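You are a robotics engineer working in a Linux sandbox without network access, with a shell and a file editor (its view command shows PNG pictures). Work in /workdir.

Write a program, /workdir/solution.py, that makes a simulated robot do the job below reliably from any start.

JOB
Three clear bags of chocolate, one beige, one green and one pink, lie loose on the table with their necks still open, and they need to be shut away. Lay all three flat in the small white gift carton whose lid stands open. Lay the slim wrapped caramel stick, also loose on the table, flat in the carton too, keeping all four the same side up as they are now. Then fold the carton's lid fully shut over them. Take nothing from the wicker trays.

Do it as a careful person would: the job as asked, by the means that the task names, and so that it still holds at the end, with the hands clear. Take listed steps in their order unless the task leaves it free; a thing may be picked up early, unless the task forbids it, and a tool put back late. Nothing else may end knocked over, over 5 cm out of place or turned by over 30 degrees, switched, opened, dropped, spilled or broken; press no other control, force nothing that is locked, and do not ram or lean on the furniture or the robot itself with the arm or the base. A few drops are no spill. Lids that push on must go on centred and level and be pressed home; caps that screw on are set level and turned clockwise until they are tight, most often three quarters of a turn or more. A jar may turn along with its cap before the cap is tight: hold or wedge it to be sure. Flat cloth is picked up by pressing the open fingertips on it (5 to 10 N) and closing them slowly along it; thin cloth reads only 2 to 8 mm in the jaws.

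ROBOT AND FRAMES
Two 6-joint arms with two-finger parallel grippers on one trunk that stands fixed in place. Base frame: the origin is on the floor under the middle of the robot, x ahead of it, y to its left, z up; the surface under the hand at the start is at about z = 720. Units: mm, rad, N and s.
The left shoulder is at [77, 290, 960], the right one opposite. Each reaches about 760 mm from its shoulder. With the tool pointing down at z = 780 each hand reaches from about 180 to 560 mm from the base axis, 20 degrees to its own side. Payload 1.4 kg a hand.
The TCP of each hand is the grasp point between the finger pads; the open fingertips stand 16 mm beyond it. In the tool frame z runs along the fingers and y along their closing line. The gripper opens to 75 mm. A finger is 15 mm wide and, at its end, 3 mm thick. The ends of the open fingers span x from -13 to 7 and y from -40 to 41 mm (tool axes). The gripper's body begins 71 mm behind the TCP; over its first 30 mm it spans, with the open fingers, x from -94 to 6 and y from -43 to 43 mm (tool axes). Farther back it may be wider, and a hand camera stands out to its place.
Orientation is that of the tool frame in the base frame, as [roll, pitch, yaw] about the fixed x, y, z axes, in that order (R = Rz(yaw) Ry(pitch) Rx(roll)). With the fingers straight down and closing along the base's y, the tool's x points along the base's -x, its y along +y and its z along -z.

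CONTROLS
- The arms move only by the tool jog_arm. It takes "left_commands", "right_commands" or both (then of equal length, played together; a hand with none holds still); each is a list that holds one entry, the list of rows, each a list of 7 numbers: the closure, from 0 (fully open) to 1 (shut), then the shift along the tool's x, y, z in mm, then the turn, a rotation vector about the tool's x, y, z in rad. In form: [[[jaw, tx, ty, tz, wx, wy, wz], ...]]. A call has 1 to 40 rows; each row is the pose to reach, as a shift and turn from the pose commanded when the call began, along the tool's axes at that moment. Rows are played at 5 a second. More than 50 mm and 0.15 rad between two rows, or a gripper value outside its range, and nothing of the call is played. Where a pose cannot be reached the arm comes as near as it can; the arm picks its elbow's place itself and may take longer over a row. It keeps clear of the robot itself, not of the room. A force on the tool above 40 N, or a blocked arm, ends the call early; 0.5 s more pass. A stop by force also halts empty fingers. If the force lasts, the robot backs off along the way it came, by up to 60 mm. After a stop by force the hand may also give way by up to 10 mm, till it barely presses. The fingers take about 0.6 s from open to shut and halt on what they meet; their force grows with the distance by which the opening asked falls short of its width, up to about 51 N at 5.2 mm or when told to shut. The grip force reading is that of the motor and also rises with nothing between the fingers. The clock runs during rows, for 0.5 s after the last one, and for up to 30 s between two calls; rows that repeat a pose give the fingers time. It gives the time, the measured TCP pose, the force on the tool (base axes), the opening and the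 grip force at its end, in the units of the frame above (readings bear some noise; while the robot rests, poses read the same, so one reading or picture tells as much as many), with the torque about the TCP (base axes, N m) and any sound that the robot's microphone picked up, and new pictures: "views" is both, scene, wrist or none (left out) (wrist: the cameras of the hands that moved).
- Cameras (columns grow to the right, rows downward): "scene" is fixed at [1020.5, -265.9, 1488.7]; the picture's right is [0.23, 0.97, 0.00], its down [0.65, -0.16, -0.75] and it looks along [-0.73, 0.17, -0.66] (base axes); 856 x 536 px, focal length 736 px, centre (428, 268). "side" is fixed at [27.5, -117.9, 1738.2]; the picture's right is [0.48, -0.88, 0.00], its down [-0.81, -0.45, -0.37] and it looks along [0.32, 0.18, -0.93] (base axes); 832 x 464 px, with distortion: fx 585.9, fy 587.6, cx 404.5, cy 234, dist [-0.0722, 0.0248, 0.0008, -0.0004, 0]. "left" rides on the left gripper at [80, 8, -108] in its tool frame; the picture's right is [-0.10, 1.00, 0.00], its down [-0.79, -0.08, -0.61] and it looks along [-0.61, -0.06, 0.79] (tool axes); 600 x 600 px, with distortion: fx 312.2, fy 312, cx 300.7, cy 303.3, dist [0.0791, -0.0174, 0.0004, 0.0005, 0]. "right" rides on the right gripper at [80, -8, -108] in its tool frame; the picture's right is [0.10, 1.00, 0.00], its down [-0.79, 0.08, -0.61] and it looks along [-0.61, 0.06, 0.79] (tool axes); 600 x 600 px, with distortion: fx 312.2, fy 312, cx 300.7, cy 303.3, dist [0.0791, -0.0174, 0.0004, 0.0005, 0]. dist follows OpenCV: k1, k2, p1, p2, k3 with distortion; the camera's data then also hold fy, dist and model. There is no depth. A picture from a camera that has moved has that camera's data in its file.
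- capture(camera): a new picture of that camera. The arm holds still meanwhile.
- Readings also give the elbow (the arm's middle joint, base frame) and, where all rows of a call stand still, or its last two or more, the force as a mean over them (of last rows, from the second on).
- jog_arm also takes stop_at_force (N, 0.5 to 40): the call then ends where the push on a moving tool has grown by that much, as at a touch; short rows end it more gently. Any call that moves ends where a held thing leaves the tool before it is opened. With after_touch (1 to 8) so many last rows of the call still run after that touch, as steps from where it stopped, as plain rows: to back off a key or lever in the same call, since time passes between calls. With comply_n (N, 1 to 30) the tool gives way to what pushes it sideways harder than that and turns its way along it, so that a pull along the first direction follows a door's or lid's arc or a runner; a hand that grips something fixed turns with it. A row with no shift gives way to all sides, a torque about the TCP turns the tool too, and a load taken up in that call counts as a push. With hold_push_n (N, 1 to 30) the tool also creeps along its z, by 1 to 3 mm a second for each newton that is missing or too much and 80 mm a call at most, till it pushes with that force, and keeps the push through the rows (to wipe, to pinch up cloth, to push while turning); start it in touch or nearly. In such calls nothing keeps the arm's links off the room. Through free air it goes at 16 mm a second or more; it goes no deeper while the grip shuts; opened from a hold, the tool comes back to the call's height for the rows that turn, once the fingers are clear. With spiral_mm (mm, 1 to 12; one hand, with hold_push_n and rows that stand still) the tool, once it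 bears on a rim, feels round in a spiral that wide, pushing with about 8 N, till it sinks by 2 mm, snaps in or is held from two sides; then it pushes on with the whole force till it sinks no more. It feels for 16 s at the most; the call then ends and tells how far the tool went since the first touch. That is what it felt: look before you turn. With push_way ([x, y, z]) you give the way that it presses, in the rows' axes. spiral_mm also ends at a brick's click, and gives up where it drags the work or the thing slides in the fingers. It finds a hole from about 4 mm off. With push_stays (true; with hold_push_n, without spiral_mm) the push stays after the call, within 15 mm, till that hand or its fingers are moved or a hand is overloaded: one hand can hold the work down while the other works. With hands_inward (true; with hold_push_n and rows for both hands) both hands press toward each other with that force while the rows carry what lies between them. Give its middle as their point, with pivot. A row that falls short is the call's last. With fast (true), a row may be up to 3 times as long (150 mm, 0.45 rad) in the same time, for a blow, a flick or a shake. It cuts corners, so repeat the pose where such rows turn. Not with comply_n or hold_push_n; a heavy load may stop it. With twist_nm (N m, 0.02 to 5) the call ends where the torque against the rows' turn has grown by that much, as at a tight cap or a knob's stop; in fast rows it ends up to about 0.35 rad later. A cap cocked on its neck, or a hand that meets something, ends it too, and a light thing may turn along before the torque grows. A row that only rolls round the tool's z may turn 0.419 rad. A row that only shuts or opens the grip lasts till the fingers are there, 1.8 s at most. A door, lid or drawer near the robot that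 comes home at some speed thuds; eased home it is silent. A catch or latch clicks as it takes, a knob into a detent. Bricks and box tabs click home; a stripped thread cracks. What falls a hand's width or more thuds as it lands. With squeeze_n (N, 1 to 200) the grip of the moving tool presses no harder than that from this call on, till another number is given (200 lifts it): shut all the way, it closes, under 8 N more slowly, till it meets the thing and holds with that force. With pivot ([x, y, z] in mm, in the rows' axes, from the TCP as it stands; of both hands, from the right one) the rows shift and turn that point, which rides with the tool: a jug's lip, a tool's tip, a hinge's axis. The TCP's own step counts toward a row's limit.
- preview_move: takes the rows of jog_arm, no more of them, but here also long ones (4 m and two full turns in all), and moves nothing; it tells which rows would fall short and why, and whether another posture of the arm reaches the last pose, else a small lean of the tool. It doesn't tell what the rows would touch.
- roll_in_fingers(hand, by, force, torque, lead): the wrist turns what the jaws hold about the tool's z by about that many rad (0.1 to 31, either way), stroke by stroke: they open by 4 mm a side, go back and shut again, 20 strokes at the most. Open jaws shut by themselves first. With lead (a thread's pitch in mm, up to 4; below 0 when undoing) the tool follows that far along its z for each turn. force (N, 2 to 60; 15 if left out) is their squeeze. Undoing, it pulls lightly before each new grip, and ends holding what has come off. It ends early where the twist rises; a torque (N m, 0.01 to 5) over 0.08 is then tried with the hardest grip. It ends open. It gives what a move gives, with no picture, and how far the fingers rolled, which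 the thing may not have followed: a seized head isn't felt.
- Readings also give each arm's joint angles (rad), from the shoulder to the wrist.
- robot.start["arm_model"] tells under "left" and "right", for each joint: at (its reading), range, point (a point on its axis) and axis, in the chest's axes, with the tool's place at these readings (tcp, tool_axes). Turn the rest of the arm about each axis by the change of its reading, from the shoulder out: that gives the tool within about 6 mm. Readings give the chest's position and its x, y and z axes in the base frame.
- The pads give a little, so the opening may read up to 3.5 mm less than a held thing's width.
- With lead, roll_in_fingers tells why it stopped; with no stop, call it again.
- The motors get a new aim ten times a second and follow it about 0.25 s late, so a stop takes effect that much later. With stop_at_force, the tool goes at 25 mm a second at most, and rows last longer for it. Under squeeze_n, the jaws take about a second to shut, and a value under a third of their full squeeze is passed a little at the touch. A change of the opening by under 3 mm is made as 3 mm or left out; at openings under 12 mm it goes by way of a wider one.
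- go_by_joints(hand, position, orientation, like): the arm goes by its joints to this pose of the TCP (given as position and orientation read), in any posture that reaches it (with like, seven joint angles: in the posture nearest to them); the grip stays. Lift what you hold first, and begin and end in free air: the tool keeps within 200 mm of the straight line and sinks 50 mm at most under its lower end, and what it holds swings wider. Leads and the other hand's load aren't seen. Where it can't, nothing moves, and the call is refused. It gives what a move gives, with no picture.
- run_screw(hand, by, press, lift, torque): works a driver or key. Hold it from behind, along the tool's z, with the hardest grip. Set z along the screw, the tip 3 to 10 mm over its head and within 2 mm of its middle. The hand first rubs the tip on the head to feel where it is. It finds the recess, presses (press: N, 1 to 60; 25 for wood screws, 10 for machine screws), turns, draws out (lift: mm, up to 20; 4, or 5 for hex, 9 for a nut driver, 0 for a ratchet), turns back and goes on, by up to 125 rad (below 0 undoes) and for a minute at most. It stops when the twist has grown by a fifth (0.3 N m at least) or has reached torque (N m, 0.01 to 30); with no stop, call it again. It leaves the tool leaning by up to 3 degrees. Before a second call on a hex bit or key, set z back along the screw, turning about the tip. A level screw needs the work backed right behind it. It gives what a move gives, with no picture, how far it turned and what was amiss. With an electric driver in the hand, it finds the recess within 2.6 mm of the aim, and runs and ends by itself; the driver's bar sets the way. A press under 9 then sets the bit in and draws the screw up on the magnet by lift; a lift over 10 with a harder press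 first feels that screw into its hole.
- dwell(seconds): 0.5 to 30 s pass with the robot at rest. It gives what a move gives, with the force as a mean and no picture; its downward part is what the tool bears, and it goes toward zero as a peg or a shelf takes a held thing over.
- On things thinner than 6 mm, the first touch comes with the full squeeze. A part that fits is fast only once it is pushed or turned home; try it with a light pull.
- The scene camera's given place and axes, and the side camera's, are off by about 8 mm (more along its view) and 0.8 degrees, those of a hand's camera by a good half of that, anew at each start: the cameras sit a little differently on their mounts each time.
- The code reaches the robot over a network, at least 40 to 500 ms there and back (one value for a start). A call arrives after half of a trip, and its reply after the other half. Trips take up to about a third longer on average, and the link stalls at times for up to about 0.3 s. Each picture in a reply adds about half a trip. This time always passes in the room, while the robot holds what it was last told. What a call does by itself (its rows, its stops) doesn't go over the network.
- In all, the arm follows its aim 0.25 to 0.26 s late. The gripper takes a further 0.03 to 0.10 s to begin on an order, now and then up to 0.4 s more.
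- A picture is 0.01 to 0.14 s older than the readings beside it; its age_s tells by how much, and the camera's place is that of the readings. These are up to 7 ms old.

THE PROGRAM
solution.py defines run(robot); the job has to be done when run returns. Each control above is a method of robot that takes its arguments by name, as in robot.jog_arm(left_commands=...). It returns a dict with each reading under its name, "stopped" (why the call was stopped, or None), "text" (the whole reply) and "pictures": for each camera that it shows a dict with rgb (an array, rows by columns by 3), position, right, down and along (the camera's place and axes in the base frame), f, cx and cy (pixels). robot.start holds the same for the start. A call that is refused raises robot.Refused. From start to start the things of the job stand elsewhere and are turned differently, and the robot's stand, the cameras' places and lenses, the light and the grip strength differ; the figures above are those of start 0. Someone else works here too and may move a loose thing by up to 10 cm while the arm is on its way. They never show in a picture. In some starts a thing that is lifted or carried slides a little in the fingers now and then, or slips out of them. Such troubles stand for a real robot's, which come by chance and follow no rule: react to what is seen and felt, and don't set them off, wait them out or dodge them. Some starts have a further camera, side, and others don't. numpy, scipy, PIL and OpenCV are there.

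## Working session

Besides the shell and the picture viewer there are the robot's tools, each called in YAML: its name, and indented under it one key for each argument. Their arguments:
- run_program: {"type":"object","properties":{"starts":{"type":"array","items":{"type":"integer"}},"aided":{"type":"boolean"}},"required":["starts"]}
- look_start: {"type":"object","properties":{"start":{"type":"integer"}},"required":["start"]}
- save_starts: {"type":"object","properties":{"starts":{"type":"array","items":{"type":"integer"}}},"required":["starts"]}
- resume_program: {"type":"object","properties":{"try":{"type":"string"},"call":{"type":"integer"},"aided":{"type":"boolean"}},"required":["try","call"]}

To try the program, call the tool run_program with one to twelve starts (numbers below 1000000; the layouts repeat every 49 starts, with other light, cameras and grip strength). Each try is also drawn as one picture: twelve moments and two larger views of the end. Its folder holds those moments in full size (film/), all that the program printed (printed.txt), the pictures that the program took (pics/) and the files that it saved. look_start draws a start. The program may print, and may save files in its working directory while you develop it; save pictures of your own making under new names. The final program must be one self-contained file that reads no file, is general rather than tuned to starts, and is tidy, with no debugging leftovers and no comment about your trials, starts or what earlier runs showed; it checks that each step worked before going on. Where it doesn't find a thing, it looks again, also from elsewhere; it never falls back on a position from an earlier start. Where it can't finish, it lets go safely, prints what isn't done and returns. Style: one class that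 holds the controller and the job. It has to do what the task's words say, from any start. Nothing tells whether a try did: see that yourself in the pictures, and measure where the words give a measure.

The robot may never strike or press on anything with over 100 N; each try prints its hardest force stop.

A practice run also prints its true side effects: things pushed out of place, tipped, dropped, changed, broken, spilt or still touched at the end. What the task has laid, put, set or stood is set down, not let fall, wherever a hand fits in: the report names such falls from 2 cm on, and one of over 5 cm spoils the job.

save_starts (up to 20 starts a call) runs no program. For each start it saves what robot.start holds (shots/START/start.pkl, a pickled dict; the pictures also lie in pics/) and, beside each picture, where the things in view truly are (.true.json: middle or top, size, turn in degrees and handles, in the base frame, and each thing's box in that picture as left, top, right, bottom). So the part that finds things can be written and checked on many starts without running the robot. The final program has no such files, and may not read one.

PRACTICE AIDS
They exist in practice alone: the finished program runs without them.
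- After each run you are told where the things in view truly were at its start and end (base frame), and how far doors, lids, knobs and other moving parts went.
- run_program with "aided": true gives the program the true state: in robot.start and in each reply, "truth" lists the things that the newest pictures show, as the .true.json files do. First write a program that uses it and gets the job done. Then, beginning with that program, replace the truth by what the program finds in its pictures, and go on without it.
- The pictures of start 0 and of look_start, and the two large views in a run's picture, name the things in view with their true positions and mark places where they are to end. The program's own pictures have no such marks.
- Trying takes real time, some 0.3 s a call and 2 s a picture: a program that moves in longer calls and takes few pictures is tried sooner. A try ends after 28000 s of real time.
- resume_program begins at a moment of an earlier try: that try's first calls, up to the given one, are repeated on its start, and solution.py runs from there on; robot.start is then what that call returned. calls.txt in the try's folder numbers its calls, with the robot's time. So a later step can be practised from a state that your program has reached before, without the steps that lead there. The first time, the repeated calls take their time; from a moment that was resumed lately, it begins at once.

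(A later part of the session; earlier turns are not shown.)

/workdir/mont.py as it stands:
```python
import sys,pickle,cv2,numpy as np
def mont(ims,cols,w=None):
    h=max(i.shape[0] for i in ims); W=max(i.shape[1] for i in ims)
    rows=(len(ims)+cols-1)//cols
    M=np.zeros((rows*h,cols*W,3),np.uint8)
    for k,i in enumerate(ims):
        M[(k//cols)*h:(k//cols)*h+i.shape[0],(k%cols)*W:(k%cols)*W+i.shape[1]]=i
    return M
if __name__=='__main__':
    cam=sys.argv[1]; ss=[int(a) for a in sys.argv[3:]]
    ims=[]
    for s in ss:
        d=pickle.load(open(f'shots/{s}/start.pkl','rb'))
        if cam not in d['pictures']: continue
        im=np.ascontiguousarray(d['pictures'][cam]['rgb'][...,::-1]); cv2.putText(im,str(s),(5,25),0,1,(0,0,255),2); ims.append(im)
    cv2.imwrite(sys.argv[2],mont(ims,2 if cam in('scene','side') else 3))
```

run_program:
  starts: [3057,3060,3061,3062,3063,3067]
  aided: false

```text
start 3057: the program ran to its end; ended at 585 s after 244 calls; force stops 0; side effects: none; picture: runs/046_start3057/film.png
truly, at the start (base frame, mm): filled almond bag middle [408.0, -130.0, 724.0], turned -87.0 degrees; gift carton top [349.0, 63.0, 722.0], turned 156.0 degrees; filled matcha bag middle [414.0, -201.0, 724.0], turned 87.0 degrees; filled strawberry bag middle [351.0, 302.0, 724.0], turned -96.0 degrees; spare caramel slim stick middle [662.0, 206.0, 723.0], turned -31.0 degrees; gift carton lid middle [272.0, 98.0, 810.0], turned to 120.1 degrees (shut 0.0, open 150.0); gift carton middle [349.0, 63.0, 739.0], turned 156.0 degrees; berry cake middle [439.0, -339.0, 760.0], turned -86.0 degrees; berry cake middle [468.0, -337.0, 759.0], turned -87.0 degrees; lemon cake middle [505.0, -331.0, 762.0], turned -86.0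 degrees; cake menu card middle [408.0, -386.0, 757.0], turned -87.0 degrees; lemon cake middle [533.0, -327.0, 762.0], turned -87.0 degrees; pistachio cake middle [449.0, -394.0, 761.0], turned -87.0 degrees; pistachio cake middle [479.0, -392.0, 761.0], turned -87.0 degrees; lemon cake middle [563.0, -325.0, 764.0], turned -87.0 degrees; white cake middle [510.0, -385.0, 762.0], turned -87.0 degrees
truly, at the end (base frame, mm): filled almond bag middle [352.0, 68.0, 737.0], turned -24.0 degrees; gift carton top [349.0, 63.0, 722.0], turned 156.0 degrees; filled matcha bag middle [352.0, 74.0, 745.0], turned 156.0 degrees; filled strawberry bag middle [349.0, 63.0, 728.0], turned 154.0 degrees; spare caramel slim stick middle [345.0, 54.0, 753.0], turned 155.0 degrees; gift carton lid middle [352.0, 62.0, 759.0], turned to -0.0 degrees (shut 0.0, open 150.0); berry cake middle [439.0, -339.0, 760.0], turned -86.0 degrees; cake menu card middle [408.0, -386.0, 757.0], turned -87.0 degrees; berry cake middle [468.0, -337.0, 759.0], turned -87.0 degrees; pistachio cake middle [449.0, -394.0, 761.0], turned -87.0 degrees; lemon cake middle [505.0, -331.0, 762.0], turned -86.0 degrees; pistachio cake middle [479.0, -392.0, 761.0], turned -87.0 degrees; white cake middle [510.0, -385.0, 762.0], turned -87.0 degrees; lemon cake middle [533.0, -327.0, 762.0], turned -87.0 degrees; tart menu card middle [414.0, -484.0, 749.0], turned -87.0 degrees; dark cake middle [492.0, -445.0, 757.0], turned -86.0 degrees
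truly, parts that move: gift carton lid turns from 0 (shut) to 150 (open) degrees: 120.1 at the start, -0 to 120.5 on the way, -0 at the end
Setback: the bag is not where it was seen.
The job is done.

start 3060: the program ran to its end; ended at 633 s after 229 calls; force stops 0; side effects: none; picture: runs/046_start3060/film.png
truly, at the start (base frame, mm): filled almond bag middle [227.0, -170.0, 724.0], turned 163.0 degrees; gift carton top [412.0, 65.0, 722.0], turned 177.0 degrees; filled matcha bag middle [361.0, -188.0, 724.0], turned -79.0 degrees; filled strawberry bag middle [352.0, 218.0, 724.0], turned -84.0 degrees; spare caramel slim stick middle [666.0, 157.0, 723.0], turned -167.0 degrees; gift carton lid middle [328.0, 69.0, 810.0], turned to 120.1 degrees (shut 0.0, open 150.0); gift carton middle [412.0, 65.0, 739.0], turned 177.0 degrees; lemon cake middle [387.0, -373.0, 762.0], turned -87.0 degrees; berry cake middle [322.0, -380.0, 760.0], turned -87.0 degrees; berry cake middle [351.0, -379.0, 759.0], turned -87.0 degrees; lemon cake middle [416.0, -370.0, 762.0], turned -87.0 degrees; blueberry name card middle [580.0, -179.0, 734.0], turned -89.0 degrees; lemon cake middle [446.0, -368.0, 764.0], turned -87.0 degrees; caramel name card middle [581.0, -247.0, 734.0], turned -89.0 degrees; blueberry chocolate bar middle [630.0, -180.0, 755.0], turned -93.0 degrees; cake menu card middle [290.0, -427.0, 757.0], turned -87.0 degrees
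truly, at the end (base frame, mm): filled almond bag middle [409.0, 61.0, 745.0], turned 178.0 degrees; gift carton top [412.0, 65.0, 722.0], turned 177.0 degrees; filled matcha bag middle [412.0, 69.0, 728.0], turned -3.0 degrees; filled strawberry bag middle [408.0, 64.0, 737.0], turned 177.0 degrees; spare caramel slim stick middle [413.0, 59.0, 753.0], turned -179.0 degrees; gift carton lid middle [415.0, 65.0, 759.0], turned to -0.0 degrees (shut 0.0, open 150.0); berry cake middle [322.0, -380.0, 760.0], turned -87.0 degrees; berry cake middle [351.0, -379.0, 759.0], turned -87.0 degrees; lemon cake middle [387.0, -373.0, 762.0], turned -87.0 degrees; lemon cake middle [416.0, -370.0, 762.0], turned -87.0 degrees; lemon cake middle [446.0, -368.0, 764.0], turned -87.0 degrees; pistachio cake middle [331.0, -436.0, 761.0], turned -87.0 degrees; pistachio cake middle [361.0, -434.0, 761.0], turned -88.0 degrees; cake menu card middle [290.0, -427.0, 757.0], turned -87.0 degrees; white cake middle [392.0, -427.0, 762.0], turned -87.0 degrees; white cake middle [424.0, -424.0, 764.0], turned -87.0 degrees
truly, parts that move: gift carton lid turns from 0 (shut) to 150 (open) degrees: 120.1 at the start, -0 to 120.8 on the way, -0 at the end; spray bottle trigger turns from 0 (shut) to 20 (open) degrees: -0 at the start, -0 to -0 on the way, -0 at the end
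Setback: the left hand stays short of its aim.
The job is done.

start 3061: the program ran to its end; ended at 629 s after 250 calls; force stops 0; side effects: none; picture: runs/046_start3061/film.png
truly, at the start (base frame, mm): filled almond bag middle [213.0, -49.0, 724.0], turned 19.0 degrees; gift carton top [445.0, 61.0, 722.0], turned -100.0 degrees; filled matcha bag middle [327.0, -93.0, 724.0], turned 176.0 degrees; filled strawberry bag middle [222.0, 248.0, 724.0], turned 49.0 degrees; spare caramel slim stick middle [566.0, 355.0, 723.0], turned 126.0 degrees; gift carton lid middle [431.0, -22.0, 810.0], turned to 120.1 degrees (shut 0.0, open 150.0); gift carton middle [445.0, 61.0, 739.0], turned -100.0 degrees; berry cake middle [329.0, -409.0, 760.0], turned -88.0 degrees; berry cake middle [359.0, -408.0, 759.0], turned -89.0 degrees; lemon cake middle [395.0, -404.0, 762.0], turned -88.0 degrees; sponge middle [566.0, 473.0, 736.0]; lemon cake middle [424.0, -401.0, 762.0], turned -89.0 degrees; blueberry name card middle [592.0, -215.0, 734.0], turned -91.0 degrees; lemon cake middle [454.0, -400.0, 764.0], turned -89.0 degrees; cake menu card middle [296.0, -455.0, 757.0], turned -89.0 degrees
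truly, at the end (base frame, mm): filled almond bag middle [447.0, 62.0, 737.0], turned 81.0 degrees; gift carton top [445.0, 59.0, 722.0], turned -100.0 degrees; filled matcha bag middle [448.0, 64.0, 728.0], turned 81.0 degrees; filled strawberry bag middle [447.0, 58.0, 745.0], turned 80.0 degrees; spare caramel slim stick middle [450.0, 54.0, 753.0], turned 80.0 degrees; gift carton lid middle [446.0, 62.0, 759.0], turned to -0.0 degrees (shut 0.0, open 150.0); berry cake middle [329.0, -409.0, 760.0], turned -88.0 degrees; berry cake middle [359.0, -408.0, 759.0], turned -89.0 degrees; lemon cake middle [395.0, -404.0, 762.0], turned -88.0 degrees; lemon cake middle [424.0, -401.0, 762.0], turned -89.0 degrees; lemon cake middle [454.0, -400.0, 764.0], turned -89.0 degrees; cake menu card middle [296.0, -455.0, 757.0], turned -89.0 degrees; pistachio cake middle [338.0, -465.0, 761.0], turned -89.0 degrees; pistachio cake middle [367.0, -465.0, 761.0], turned -89.0 degrees; white cake middle [398.0, -458.0, 762.0], turned -89.0 degrees; white cake middle [430.0, -455.0, 764.0], turned -89.0 degrees
truly, parts that move: gift carton lid turns from 0 (shut) to 150 (open) degrees: 120.1 at the start, -0 to 120.6 on the way, -0 at the end; spray bottle trigger turns from 0 (shut) to 20 (open) degrees: -0 at the start, -0 to -0 on the way, -0 at the end
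Setback: the bag is not where it was seen.
The job is done.

start 3062: the program ran to its end; ended at 863 s after 327 calls; force stops 0; side effects: none; picture: runs/046_start3062/film.png
truly, at the start (base frame, mm): filled almond bag middle [582.0, -26.0, 724.0], turned 67.0 degrees; gift carton top [378.0, 17.0, 722.0], turned -56.0 degrees; filled matcha bag middle [564.0, -214.0, 724.0], turned -11.0 degrees; filled strawberry bag middle [300.0, 174.0, 724.0], turned -39.0 degrees; spare caramel slim stick middle [385.0, 267.0, 723.0], turned -152.0 degrees; gift carton lid middle [425.0, -53.0, 810.0], turned to 120.1 degrees (shut 0.0, open 150.0); gift carton middle [378.0, 17.0, 739.0], turned -56.0 degrees
truly, at the end (base frame, mm): filled almond bag middle [377.0, 18.0, 745.0], turned 124.0 degrees; gift carton top [377.0, 19.0, 722.0], turned -56.0 degrees; filled matcha bag middle [380.0, 16.0, 737.0], turned 124.0 degrees; filled strawberry bag middle [378.0, 14.0, 728.0], turned -57.0 degrees; spare caramel slim stick middle [374.0, 16.0, 753.0], turned 124.0 degrees; gift carton lid middle [375.0, 22.0, 759.0], turned to -0.0 degrees (shut 0.0, open 150.0); spray bottle trigger middle [483.0, 626.0, 945.0], turned to -0.0 degrees (shut 0.0, open 20.0); sponge middle [399.0, 527.0, 736.0]; gift carton middle [377.0, 19.0, 739.0], turned -56.0 degrees; spray bottle middle [519.0, 633.0, 855.0], turned 11.0 degrees
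truly, parts that move: gift carton lid turns from 0 (shut) to 150 (open) degrees: 120.1 at the start, -0 to 120.9 on the way, -0 at the end; spray bottle trigger turns from 0 (shut) to 20 (open) degrees: -0 at the start, -0 to -0 on the way, -0 at the end
Setback: the bag is not where it was seen.
Setback: the left hand stays short of its aim.
The job is done.

start 3063: the program ran to its end; ended at 540 s after 233 calls; force stops 0; side effects: none; picture: runs/046_start3063/film.png
truly, at the start (base frame, mm): filled almond bag middle [468.0, -228.0, 724.0], turned -131.0 degrees; gift carton top [526.0, 32.0, 722.0], turned -127.0 degrees; filled matcha bag middle [278.0, -261.0, 724.0], turned -87.0 degrees; filled strawberry bag middle [317.0, 280.0, 724.0], turned -48.0 degrees; spare caramel slim stick middle [544.0, 267.0, 723.0], turned -9.0 degrees; gift carton lid middle [475.0, -34.0, 810.0], turned to 120.1 degrees (shut 0.0, open 150.0); cake menu card middle [339.0, -461.0, 757.0], turned -86.0 degrees; berry cake middle [370.0, -414.0, 760.0], turned -86.0 degrees; pistachio cake middle [381.0, -469.0, 761.0], turned -86.0 degrees; berry cake middle [400.0, -411.0, 759.0], turned -86.0 degrees; pistachio cake middle [411.0, -467.0, 761.0], turned -86.0 degrees; tart menu card middle [347.0, -559.0, 749.0], turned -87.0 degrees; white cake middle [441.0, -459.0, 762.0], turned -86.0 degrees; milk tart middle [387.0, -575.0, 760.0], turned -87.0 degrees; lemon cake middle [436.0, -405.0, 762.0], turned -86.0 degrees; dark cake middle [424.0, -519.0, 757.0], turned -85.0 degrees
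truly, at the end (base frame, mm): filled almond bag middle [541.0, 41.0, 737.0], turned -124.0 degrees; gift carton top [527.0, 32.0, 722.0], turned -128.0 degrees; filled matcha bag middle [538.0, 42.0, 745.0], turned 54.0 degrees; filled strawberry bag middle [529.0, 31.0, 728.0], turned -127.0 degrees; spare caramel slim stick middle [535.0, 35.0, 753.0], turned -127.0 degrees; gift carton lid middle [529.0, 35.0, 759.0], turned to -0.0 degrees (shut 0.0, open 150.0); berry cake middle [370.0, -414.0, 760.0], turned -86.0 degrees; berry cake middle [400.0, -411.0, 759.0], turned -86.0 degrees; lemon cake middle [436.0, -405.0, 762.0], turned -86.0 degrees; cake menu card middle [339.0, -461.0, 757.0], turned -86.0 degrees; lemon cake middle [465.0, -401.0, 762.0], turned -86.0 degrees; pistachio cake middle [381.0, -469.0, 761.0], turned -86.0 degrees; pistachio cake middle [411.0, -467.0, 761.0], turned -86.0 degrees; lemon cake middle [494.0, -399.0, 764.0], turned -86.0 degrees; white cake middle [441.0, -459.0, 762.0], turned -86.0 degrees; white cake middle [473.0, -455.0, 764.0], turned -86.0 degrees
truly, parts that move: gift carton lid turns from 0 (shut) to 150 (open) degrees: 120.1 at the start, -0 to 120.6 on the way, -0 at the end; spray bottle trigger turns from 0 (shut) to 20 (open) degrees: -0 at the start, -0 to -0 on the way, -0 at the end
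Setback: the bag is not where it was seen.
The job is done.

start 3067: the program ran to its end; ended at 477 s after 197 calls; force stops 0; side effects: none; picture: runs/046_start3067/film.png
truly, at the start (base frame, mm): filled almond bag middle [363.0, -112.0, 724.0], turned 6.0 degrees; gift carton top [435.0, 142.0, 722.0], turned 50.0 degrees; filled matcha bag middle [424.0, -256.0, 724.0], turned -79.0 degrees; filled strawberry bag middle [417.0, 335.0, 724.0], turned -79.0 degrees; spare caramel slim stick middle [652.0, 271.0, 723.0], turned -100.0 degrees; gift carton lid middle [488.0, 206.0, 810.0], turned to 120.1 degrees (shut 0.0, open 150.0); berry cake middle [355.0, -428.0, 760.0], turned -89.0 degrees; cake menu card middle [322.0, -474.0, 757.0], turned -89.0 degrees; berry cake middle [384.0, -427.0, 759.0], turned -89.0 degrees; pistachio cake middle [363.0, -484.0, 761.0], turned -89.0 degrees; pistachio cake middle [392.0, -483.0, 761.0], turned -89.0 degrees; lemon cake middle [421.0, -423.0, 762.0], turned -89.0 degrees; white cake middle [424.0, -477.0, 762.0], turned -89.0 degrees; lemon cake middle [450.0, -421.0, 762.0], turned -89.0 degrees; gift carton middle [435.0, 142.0, 739.0], turned 50.0 degrees; white cake middle [456.0, -474.0, 764.0], turned -89.0 degrees
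truly, at the end (base frame, mm): filled almond bag middle [429.0, 145.0, 728.0], turned 50.0 degrees; gift carton top [435.0, 141.0, 722.0], turned 50.0 degrees; filled matcha bag middle [449.0, 140.0, 737.0], turned 52.0 degrees; filled strawberry bag middle [448.0, 139.0, 745.0], turned -127.0 degrees; spare caramel slim stick middle [446.0, 140.0, 753.0], turned -126.0 degrees; gift carton lid middle [433.0, 139.0, 759.0], turned to -0.0 degrees (shut 0.0, open 150.0); berry cake middle [355.0, -428.0, 760.0], turned -89.0 degrees; berry cake middle [384.0, -427.0, 759.0], turned -89.0 degrees; lemon cake middle [421.0, -423.0, 762.0], turned -89.0 degrees; lemon cake middle [450.0, -421.0, 762.0], turned -89.0 degrees; cake menu card middle [322.0, -474.0, 757.0], turned -89.0 degrees; pistachio cake middle [363.0, -484.0, 761.0], turned -89.0 degrees; lemon cake middle [479.0, -420.0, 764.0], turned -89.0 degrees; pistachio cake middle [392.0, -483.0, 761.0], turned -89.0 degrees; white cake middle [424.0, -477.0, 762.0], turned -89.0 degrees; white cake middle [456.0, -474.0, 764.0], turned -89.0 degrees
truly, parts that move: gift carton lid turns from 0 (shut) to 150 (open) degrees: 120.1 at the start, -0 to 120.7 on the way, -0 at the end; spray bottle trigger turns from 0 (shut) to 20 (open) degrees: -0 at the start, -0 to -0 on the way, -0 at the end
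The job is done.
```

View /workdir/runs/046_start3062/film.png

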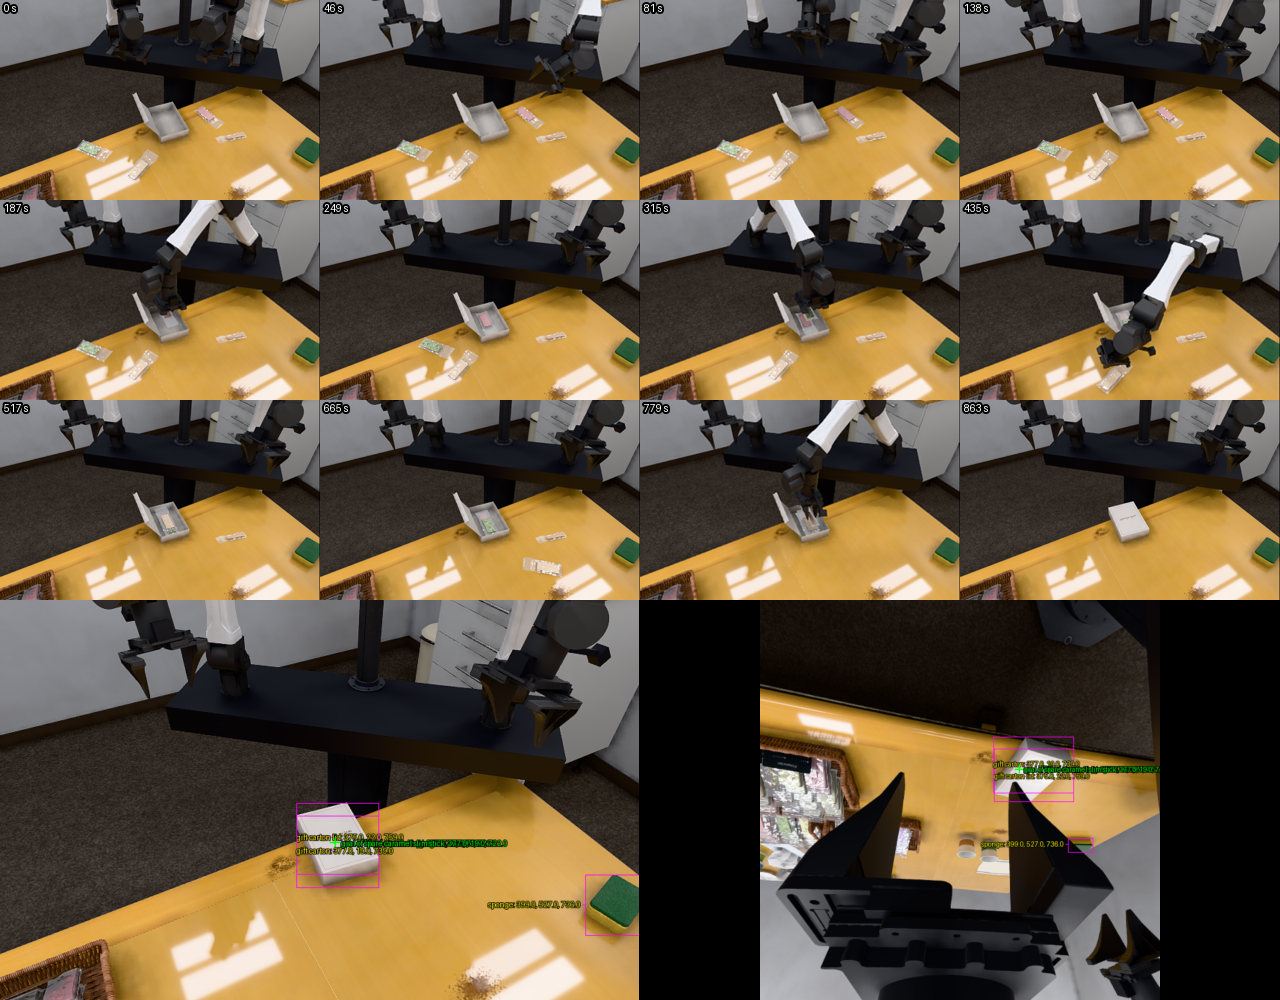

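```bash
cd /workdir && ls runs/046_start3060 runs/046_start3060/film; head -5 runs/046_start3060/calls.txt | cut -c1-300; ls runs/046_start3060/pics | grep png | tr '\n' ' '; cat runs/046_start3060/printed.txt
```

```text
runs/046_start3060:
calls.txt
film
film.png
pics
printed.txt
solution.py

runs/046_start3060/film:
00_0s.png
01_22s.png
02_71s.png
03_107s.png
04_141s.png
05_192s.png
06_244s.png
07_307s.png
08_363s.png
09_434s.png
10_522s.png
11_633s.png
1 4.0 s jog_arm
2 5.8 s jog_arm
3 10.1 s jog_arm
4 11.8 s jog_arm
5 12.3 s capture
000_left.png 000_right.png 000_scene.png 000_side.png 007_scene.png 008_side.png 011_left.png 014_left.png 017_left.png 020_left.png 023_left.png 028_right.png 031_right.png 034_right.png 037_right.png 040_right.png 043_scene.png 044_side.png 045_scene.png 046_side.png 047_left.png 048_right.png 051_right.png 054_right.png 066_right.png 069_right.png 087_right.png 090_scene.png 091_side.png 092_left.png 093_right.png 096_left.png 099_left.png 109_left.png 112_left.png 129_left.png 132_scene.png 133_side.png 134_left.png 135_right.png 138_left.png 152_scene.png 153_side.png 154_left.png 155_right.png 157_right.png 161_right.png 171_right.png 174_right.png 189_right.png 191_scene.png 192_side.png 193_left.png 194_right.png 196_left.png 208_scene.png 209_side.png 210_left.png 211_right.png 213_left.png 217_left.png 227_left.png 229_left.png 245_left.png 247_scene.png 248_side.png 249_left.png 250_right.png 264_left.png Setback: the left hand stays short of its aim.
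The job is done.
```

```bash
cd /workdir && cat pm.py | head -20; ls runs/046_start3062/pics | grep png | tr '\n' ' '; echo; awk '{printf "%s:%s:%s ", $1,$2,substr($4,1,3)}' runs/046_start3062/calls.txt | cut -c1500-5000
```

```text
import cv2,glob,sys
from mont import mont
d=glob.glob('/workdir/runs/*'+sys.argv[1])[-1]+'/pics/'
ims=[]
for n in sys.argv[2:]:
    f=glob.glob(d+n+'*.png')[0]; im=cv2.imread(f)
    if 'right' in f or 'left' in f: im=im[:450]
    k=min(480/im.shape[1],360/im.shape[0]); im=cv2.resize(im,None,fx=k,fy=k,interpolation=cv2.INTER_AREA)
    cv2.putText(im,n,(4,16),0,.55,(255,0,0),2); ims.append(im)
cv2.imwrite('/workdir/v/a.png',mont(ims,min(3,len(ims))))
000_left.png 000_right.png 000_scene.png 000_side.png 004_scene.png 005_side.png 008_left.png 011_left.png 014_left.png 017_left.png 020_left.png 025_right.png 029_right.png 032_right.png 035_right.png 039_right.png 042_scene.png 043_side.png 044_scene.png 045_side.png 046_left.png 047_right.png 050_left.png 053_left.png 064_left.png 066_left.png 082_left.png 085_scene.png 086_side.png 087_left.png 088_right.png 091_right.png 094_right.png 099_scene.png 100_side.png 101_left.png 102_right.png 105_right.png 110_right.png 121_right.png 125_right.png 140_right.png 142_scene.png 143_side.png 144_left.png 145_right.png 147_left.png 151_left.png 158_scene.png 159_side.png 160_left.png 161_right.png 163_left.png 180_scene.png 181_side.png 182_left.png 183_right.png 185_left.png 188_left.png 200_left.png 202_left.png 216_left.png 218_scene.png 219_side.png 220_left.png 221_right.png 223_left.png 227_left.png 229_left.png 234_left.png 243_left.png 260_scene.png 261_side.png 262_left.png 263_right.png 265_right.png 268_right.png 271_scene.png 272_side.png 273_left.png 274_right.png 276_left.png 279_left.png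 290_left.png 292_left.png 306_left.png 308_scene.png 309_side.png 310_left.png 311_right.png 313_left.png 316_left.png 326_left.png 329_left.png 344_left.png 346_scene.png 347_side.png 348_left.png 349_right.png 363_right.png 
:cap 118:343.3:cap 119:343.8:cap 120:357.9:jog 121:358.1:cap 122:362.1:jog 123:366.3:jog 124:366.7:cap 125:368.5:jog 126:369.5:jog 127:370.5:jog 128:372.2:jog 129:373.8:jog 130:380.1:jog 131:380.4:cap 132:380.9:cap 133:381.5:cap 134:382.0:cap 135:396.1:jog 136:396.4:cap 137:411.6:jog 138:416.9:jog 139:418.1:jog 140:419.1:jog 141:421.0:jog 142:422.3:jog 143:423.5:jog 144:424.9:jog 145:426.3:jog 146:427.4:jog 147:432.6:jog 148:434.6:jog 149:440.7:jog 150:442.8:jog 151:443.2:cap 152:443.6:cap 153:444.1:cap 154:444.6:cap 155:458.2:jog 156:458.5:cap 157:462.1:jog 158:464.2:jog 159:464.5:cap 160:466.2:jog 161:467.3:jog 162:469.1:jog 163:470.4:jog 164:471.6:jog 165:472.9:jog 166:474.1:jog 167:475.1:jog 168:479.4:jog 169:481.3:jog 170:481.6:cap 171:488.8:jog 172:489.1:cap 173:491.9:jog 174:492.9:jog 175:494.2:jog 176:495.6:jog 177:496.8:jog 178:498.2:jog 179:499.8:jog 180:500.8:jog 181:502.6:jog 182:504.6:jog 183:506.4:jog 184:509.5:jog 185:509.9:cap 186:516.6:jog 187:517.0:cap 188:517.5:cap 189:517.9:cap 190:518.4:cap 191:528.9:jog 192:529.2:cap 193:543.6:jog 194:547.1:jog 195:547.4:cap 196:559.8:jog 197:560.1:cap 198:564.4:jog 199:573.4:jog 200:576.6:jog 201:576.9:cap 202:578.6:jog 203:580.5:jog 204:581.7:jog 205:582.9:jog 206:584.2:jog 207:585.4:jog 208:589.2:jog 209:591.1:jog 210:591.4:cap 211:598.4:jog 212:599.5:jog 213:600.7:jog 214:601.8:jog 215:602.9:jog 216:604.3:jog 217:605.4:jog 218:606.5:jog 219:607.7:jog 220:608.9:jog 221:609.9:jog 222:611.8:jog 223:613.6:jog 224:615.4:jog 225:620.1:jog 226:620.4:cap 227:620.9:cap 228:621.3:cap 229:621.8:cap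 230:632.5:jog 231:632.8:cap 232:647.4:jog 233:651.0:jog 234:651.2:cap 235:664.7:jog 236:665.0:cap 237:665.5:cap 238:666.0:cap 239:666.5:cap 240:679.6:jog 241:679.9:cap 242:684.0:jog 243:686.3:jog 244:686.7:cap 245:688.6:jog 246:690.4:jog 247:691.4:jog 248:692.7:jog 249:693.9:jog 250:695.1:jog 251:696.1:jog 252:700.2:jog 253:702.0:jog 254:702.4:cap 255:708.5:jog 256:708.8:cap 257:711.5:jog 258:712.6:jog 259:713.8:jog 260:715.3:jog 261:716.5:jog 262:717.7:jog 263:719.0:jog 264:720.4:jog 265:721.5:jog 266:723.3:jog 267:725.3:jog 268:727.2:jog 269:729.6:jog 270:730.0:cap 271:736.6:jog 272:736.9:cap 273:737.3:cap 274:737.9:cap 275:738.3:cap 276:748.1:jog 277:748.5:cap 278:753.1:jog 279:755.5:jog 280:755.8:cap 281:757.6:jog 282:759.2:jog 283:760.2:jog 284:761.2:jog 285:762.4:jog 286:763.8:jog 287:764.9:jog 288:768.9:jog 289:770.7:jog 290:771.0:cap 291:778.8:jog 292:779.1:cap 293:781.9:jog 294:782.9:jog 295:784.0:jog 296:785.0:jog 297:786.4:jog 298:787.7:jog 299:788.9:jog 300:790.1:jog 301:791.6:jog 302:792.6:jog 303:794.5:jog 304:796.3:jog 305:798.5:jog 306:801.0:jog 307:801.2:cap 308:807.8:jog 309:808.1:cap 310:808.6:cap 311:809.1:cap 312:809.6:cap 313:821.5:jog 314:826.0:jog 315:834.9:jog 316:837.3:jog 317:838.5:jog 318:839.7:jog 319:840.7:jog 320:842.0:jog 321:843.4:jog 322:844.5:jog 323:846.7:jog 324:852.4:jog 325:852.7:cap 326:861.1:jog 327:863.3:jog 
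```

View /workdir/runs/046_start3060/film.png

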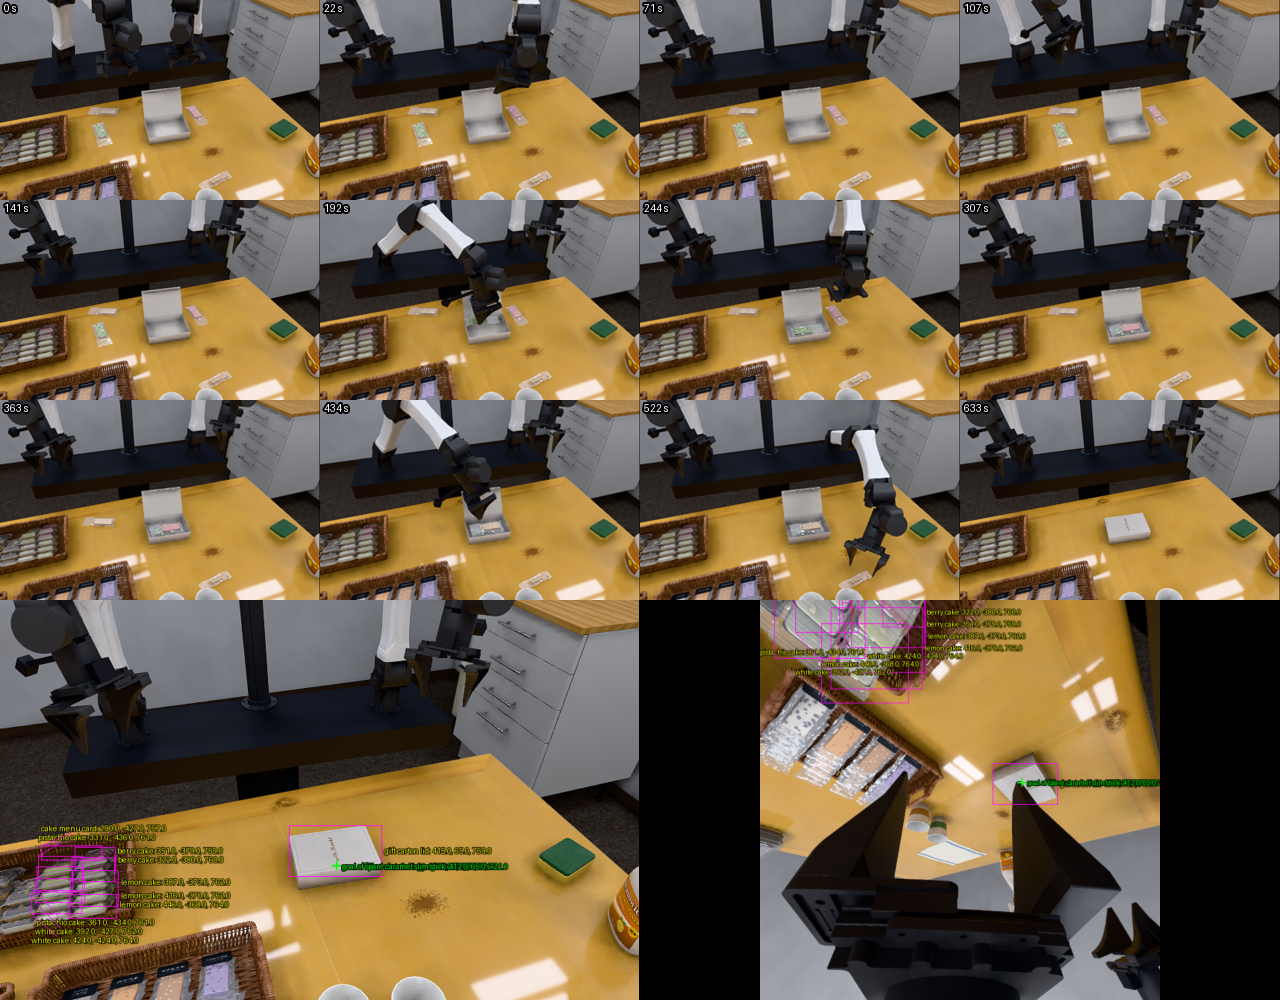

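```bash
cd /workdir && python3 pm.py 046_start3062 151 158 200 202 216 223 && cp v/a.png v/f1.png && python3 pm.py 046_start3060 191 196 208 213 217 227 && cp v/a.png v/f2.png; awk '{printf "%s:%s:%s ", $1,$2,substr($4,1,3)}' runs/046_start3060/calls.txt | tr ' ' '\n' | sed -n 115,200p | tr '\n' ' '
```

```text
115:343.9:jog 116:345.4:jog 117:346.9:jog 118:348.1:jog 119:353.6:jog 120:355.7:jog 121:363.3:jog 122:365.5:jog 123:366.0:cap 124:366.7:cap 125:367.4:cap 126:368.1:cap 127:380.0:jog 128:380.5:cap 129:384.5:jog 130:386.9:jog 131:387.3:cap 132:389.6:jog 133:390.8:jog 134:392.5:jog 135:393.9:jog 136:395.3:jog 137:396.6:jog 138:397.7:jog 139:402.1:jog 140:404.1:jog 141:404.6:cap 142:410.6:jog 143:411.0:cap 144:414.0:jog 145:415.2:jog 146:416.6:jog 147:418.2:jog 148:419.5:jog 149:420.7:jog 150:422.0:jog 151:423.7:jog 152:424.9:jog 153:426.9:jog 154:429.1:jog 155:431.1:jog 156:433.6:jog 157:434.0:cap 158:440.3:jog 159:440.8:cap 160:441.5:cap 161:442.2:cap 162:443.0:cap 163:455.0:jog 164:455.4:cap 165:468.7:jog 166:477.2:jog 167:478.6:jog 168:480.1:jog 169:481.2:jog 170:483.2:jog 171:484.8:jog 172:493.4:jog 173:495.6:jog 174:496.1:cap 175:496.8:cap 176:497.5:cap 177:498.2:cap 178:511.2:jog 179:511.7:cap 180:520.3:jog 181:522.5:jog 182:523.0:cap 183:524.9:jog 184:526.7:jog 185:528.1:jog 186:529.2:jog 187:530.8:jog 188:532.3:jog 189:533.5:jog 190:539.1:jog 191:541.1:jog 192:541.6:cap 193:547.3:jog 194:547.7:cap 195:550.6:jog 196:551.8:jog 197:553.1:jog 198:554.2:jog 199:555.8:jog 200:557.2:jog 
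```

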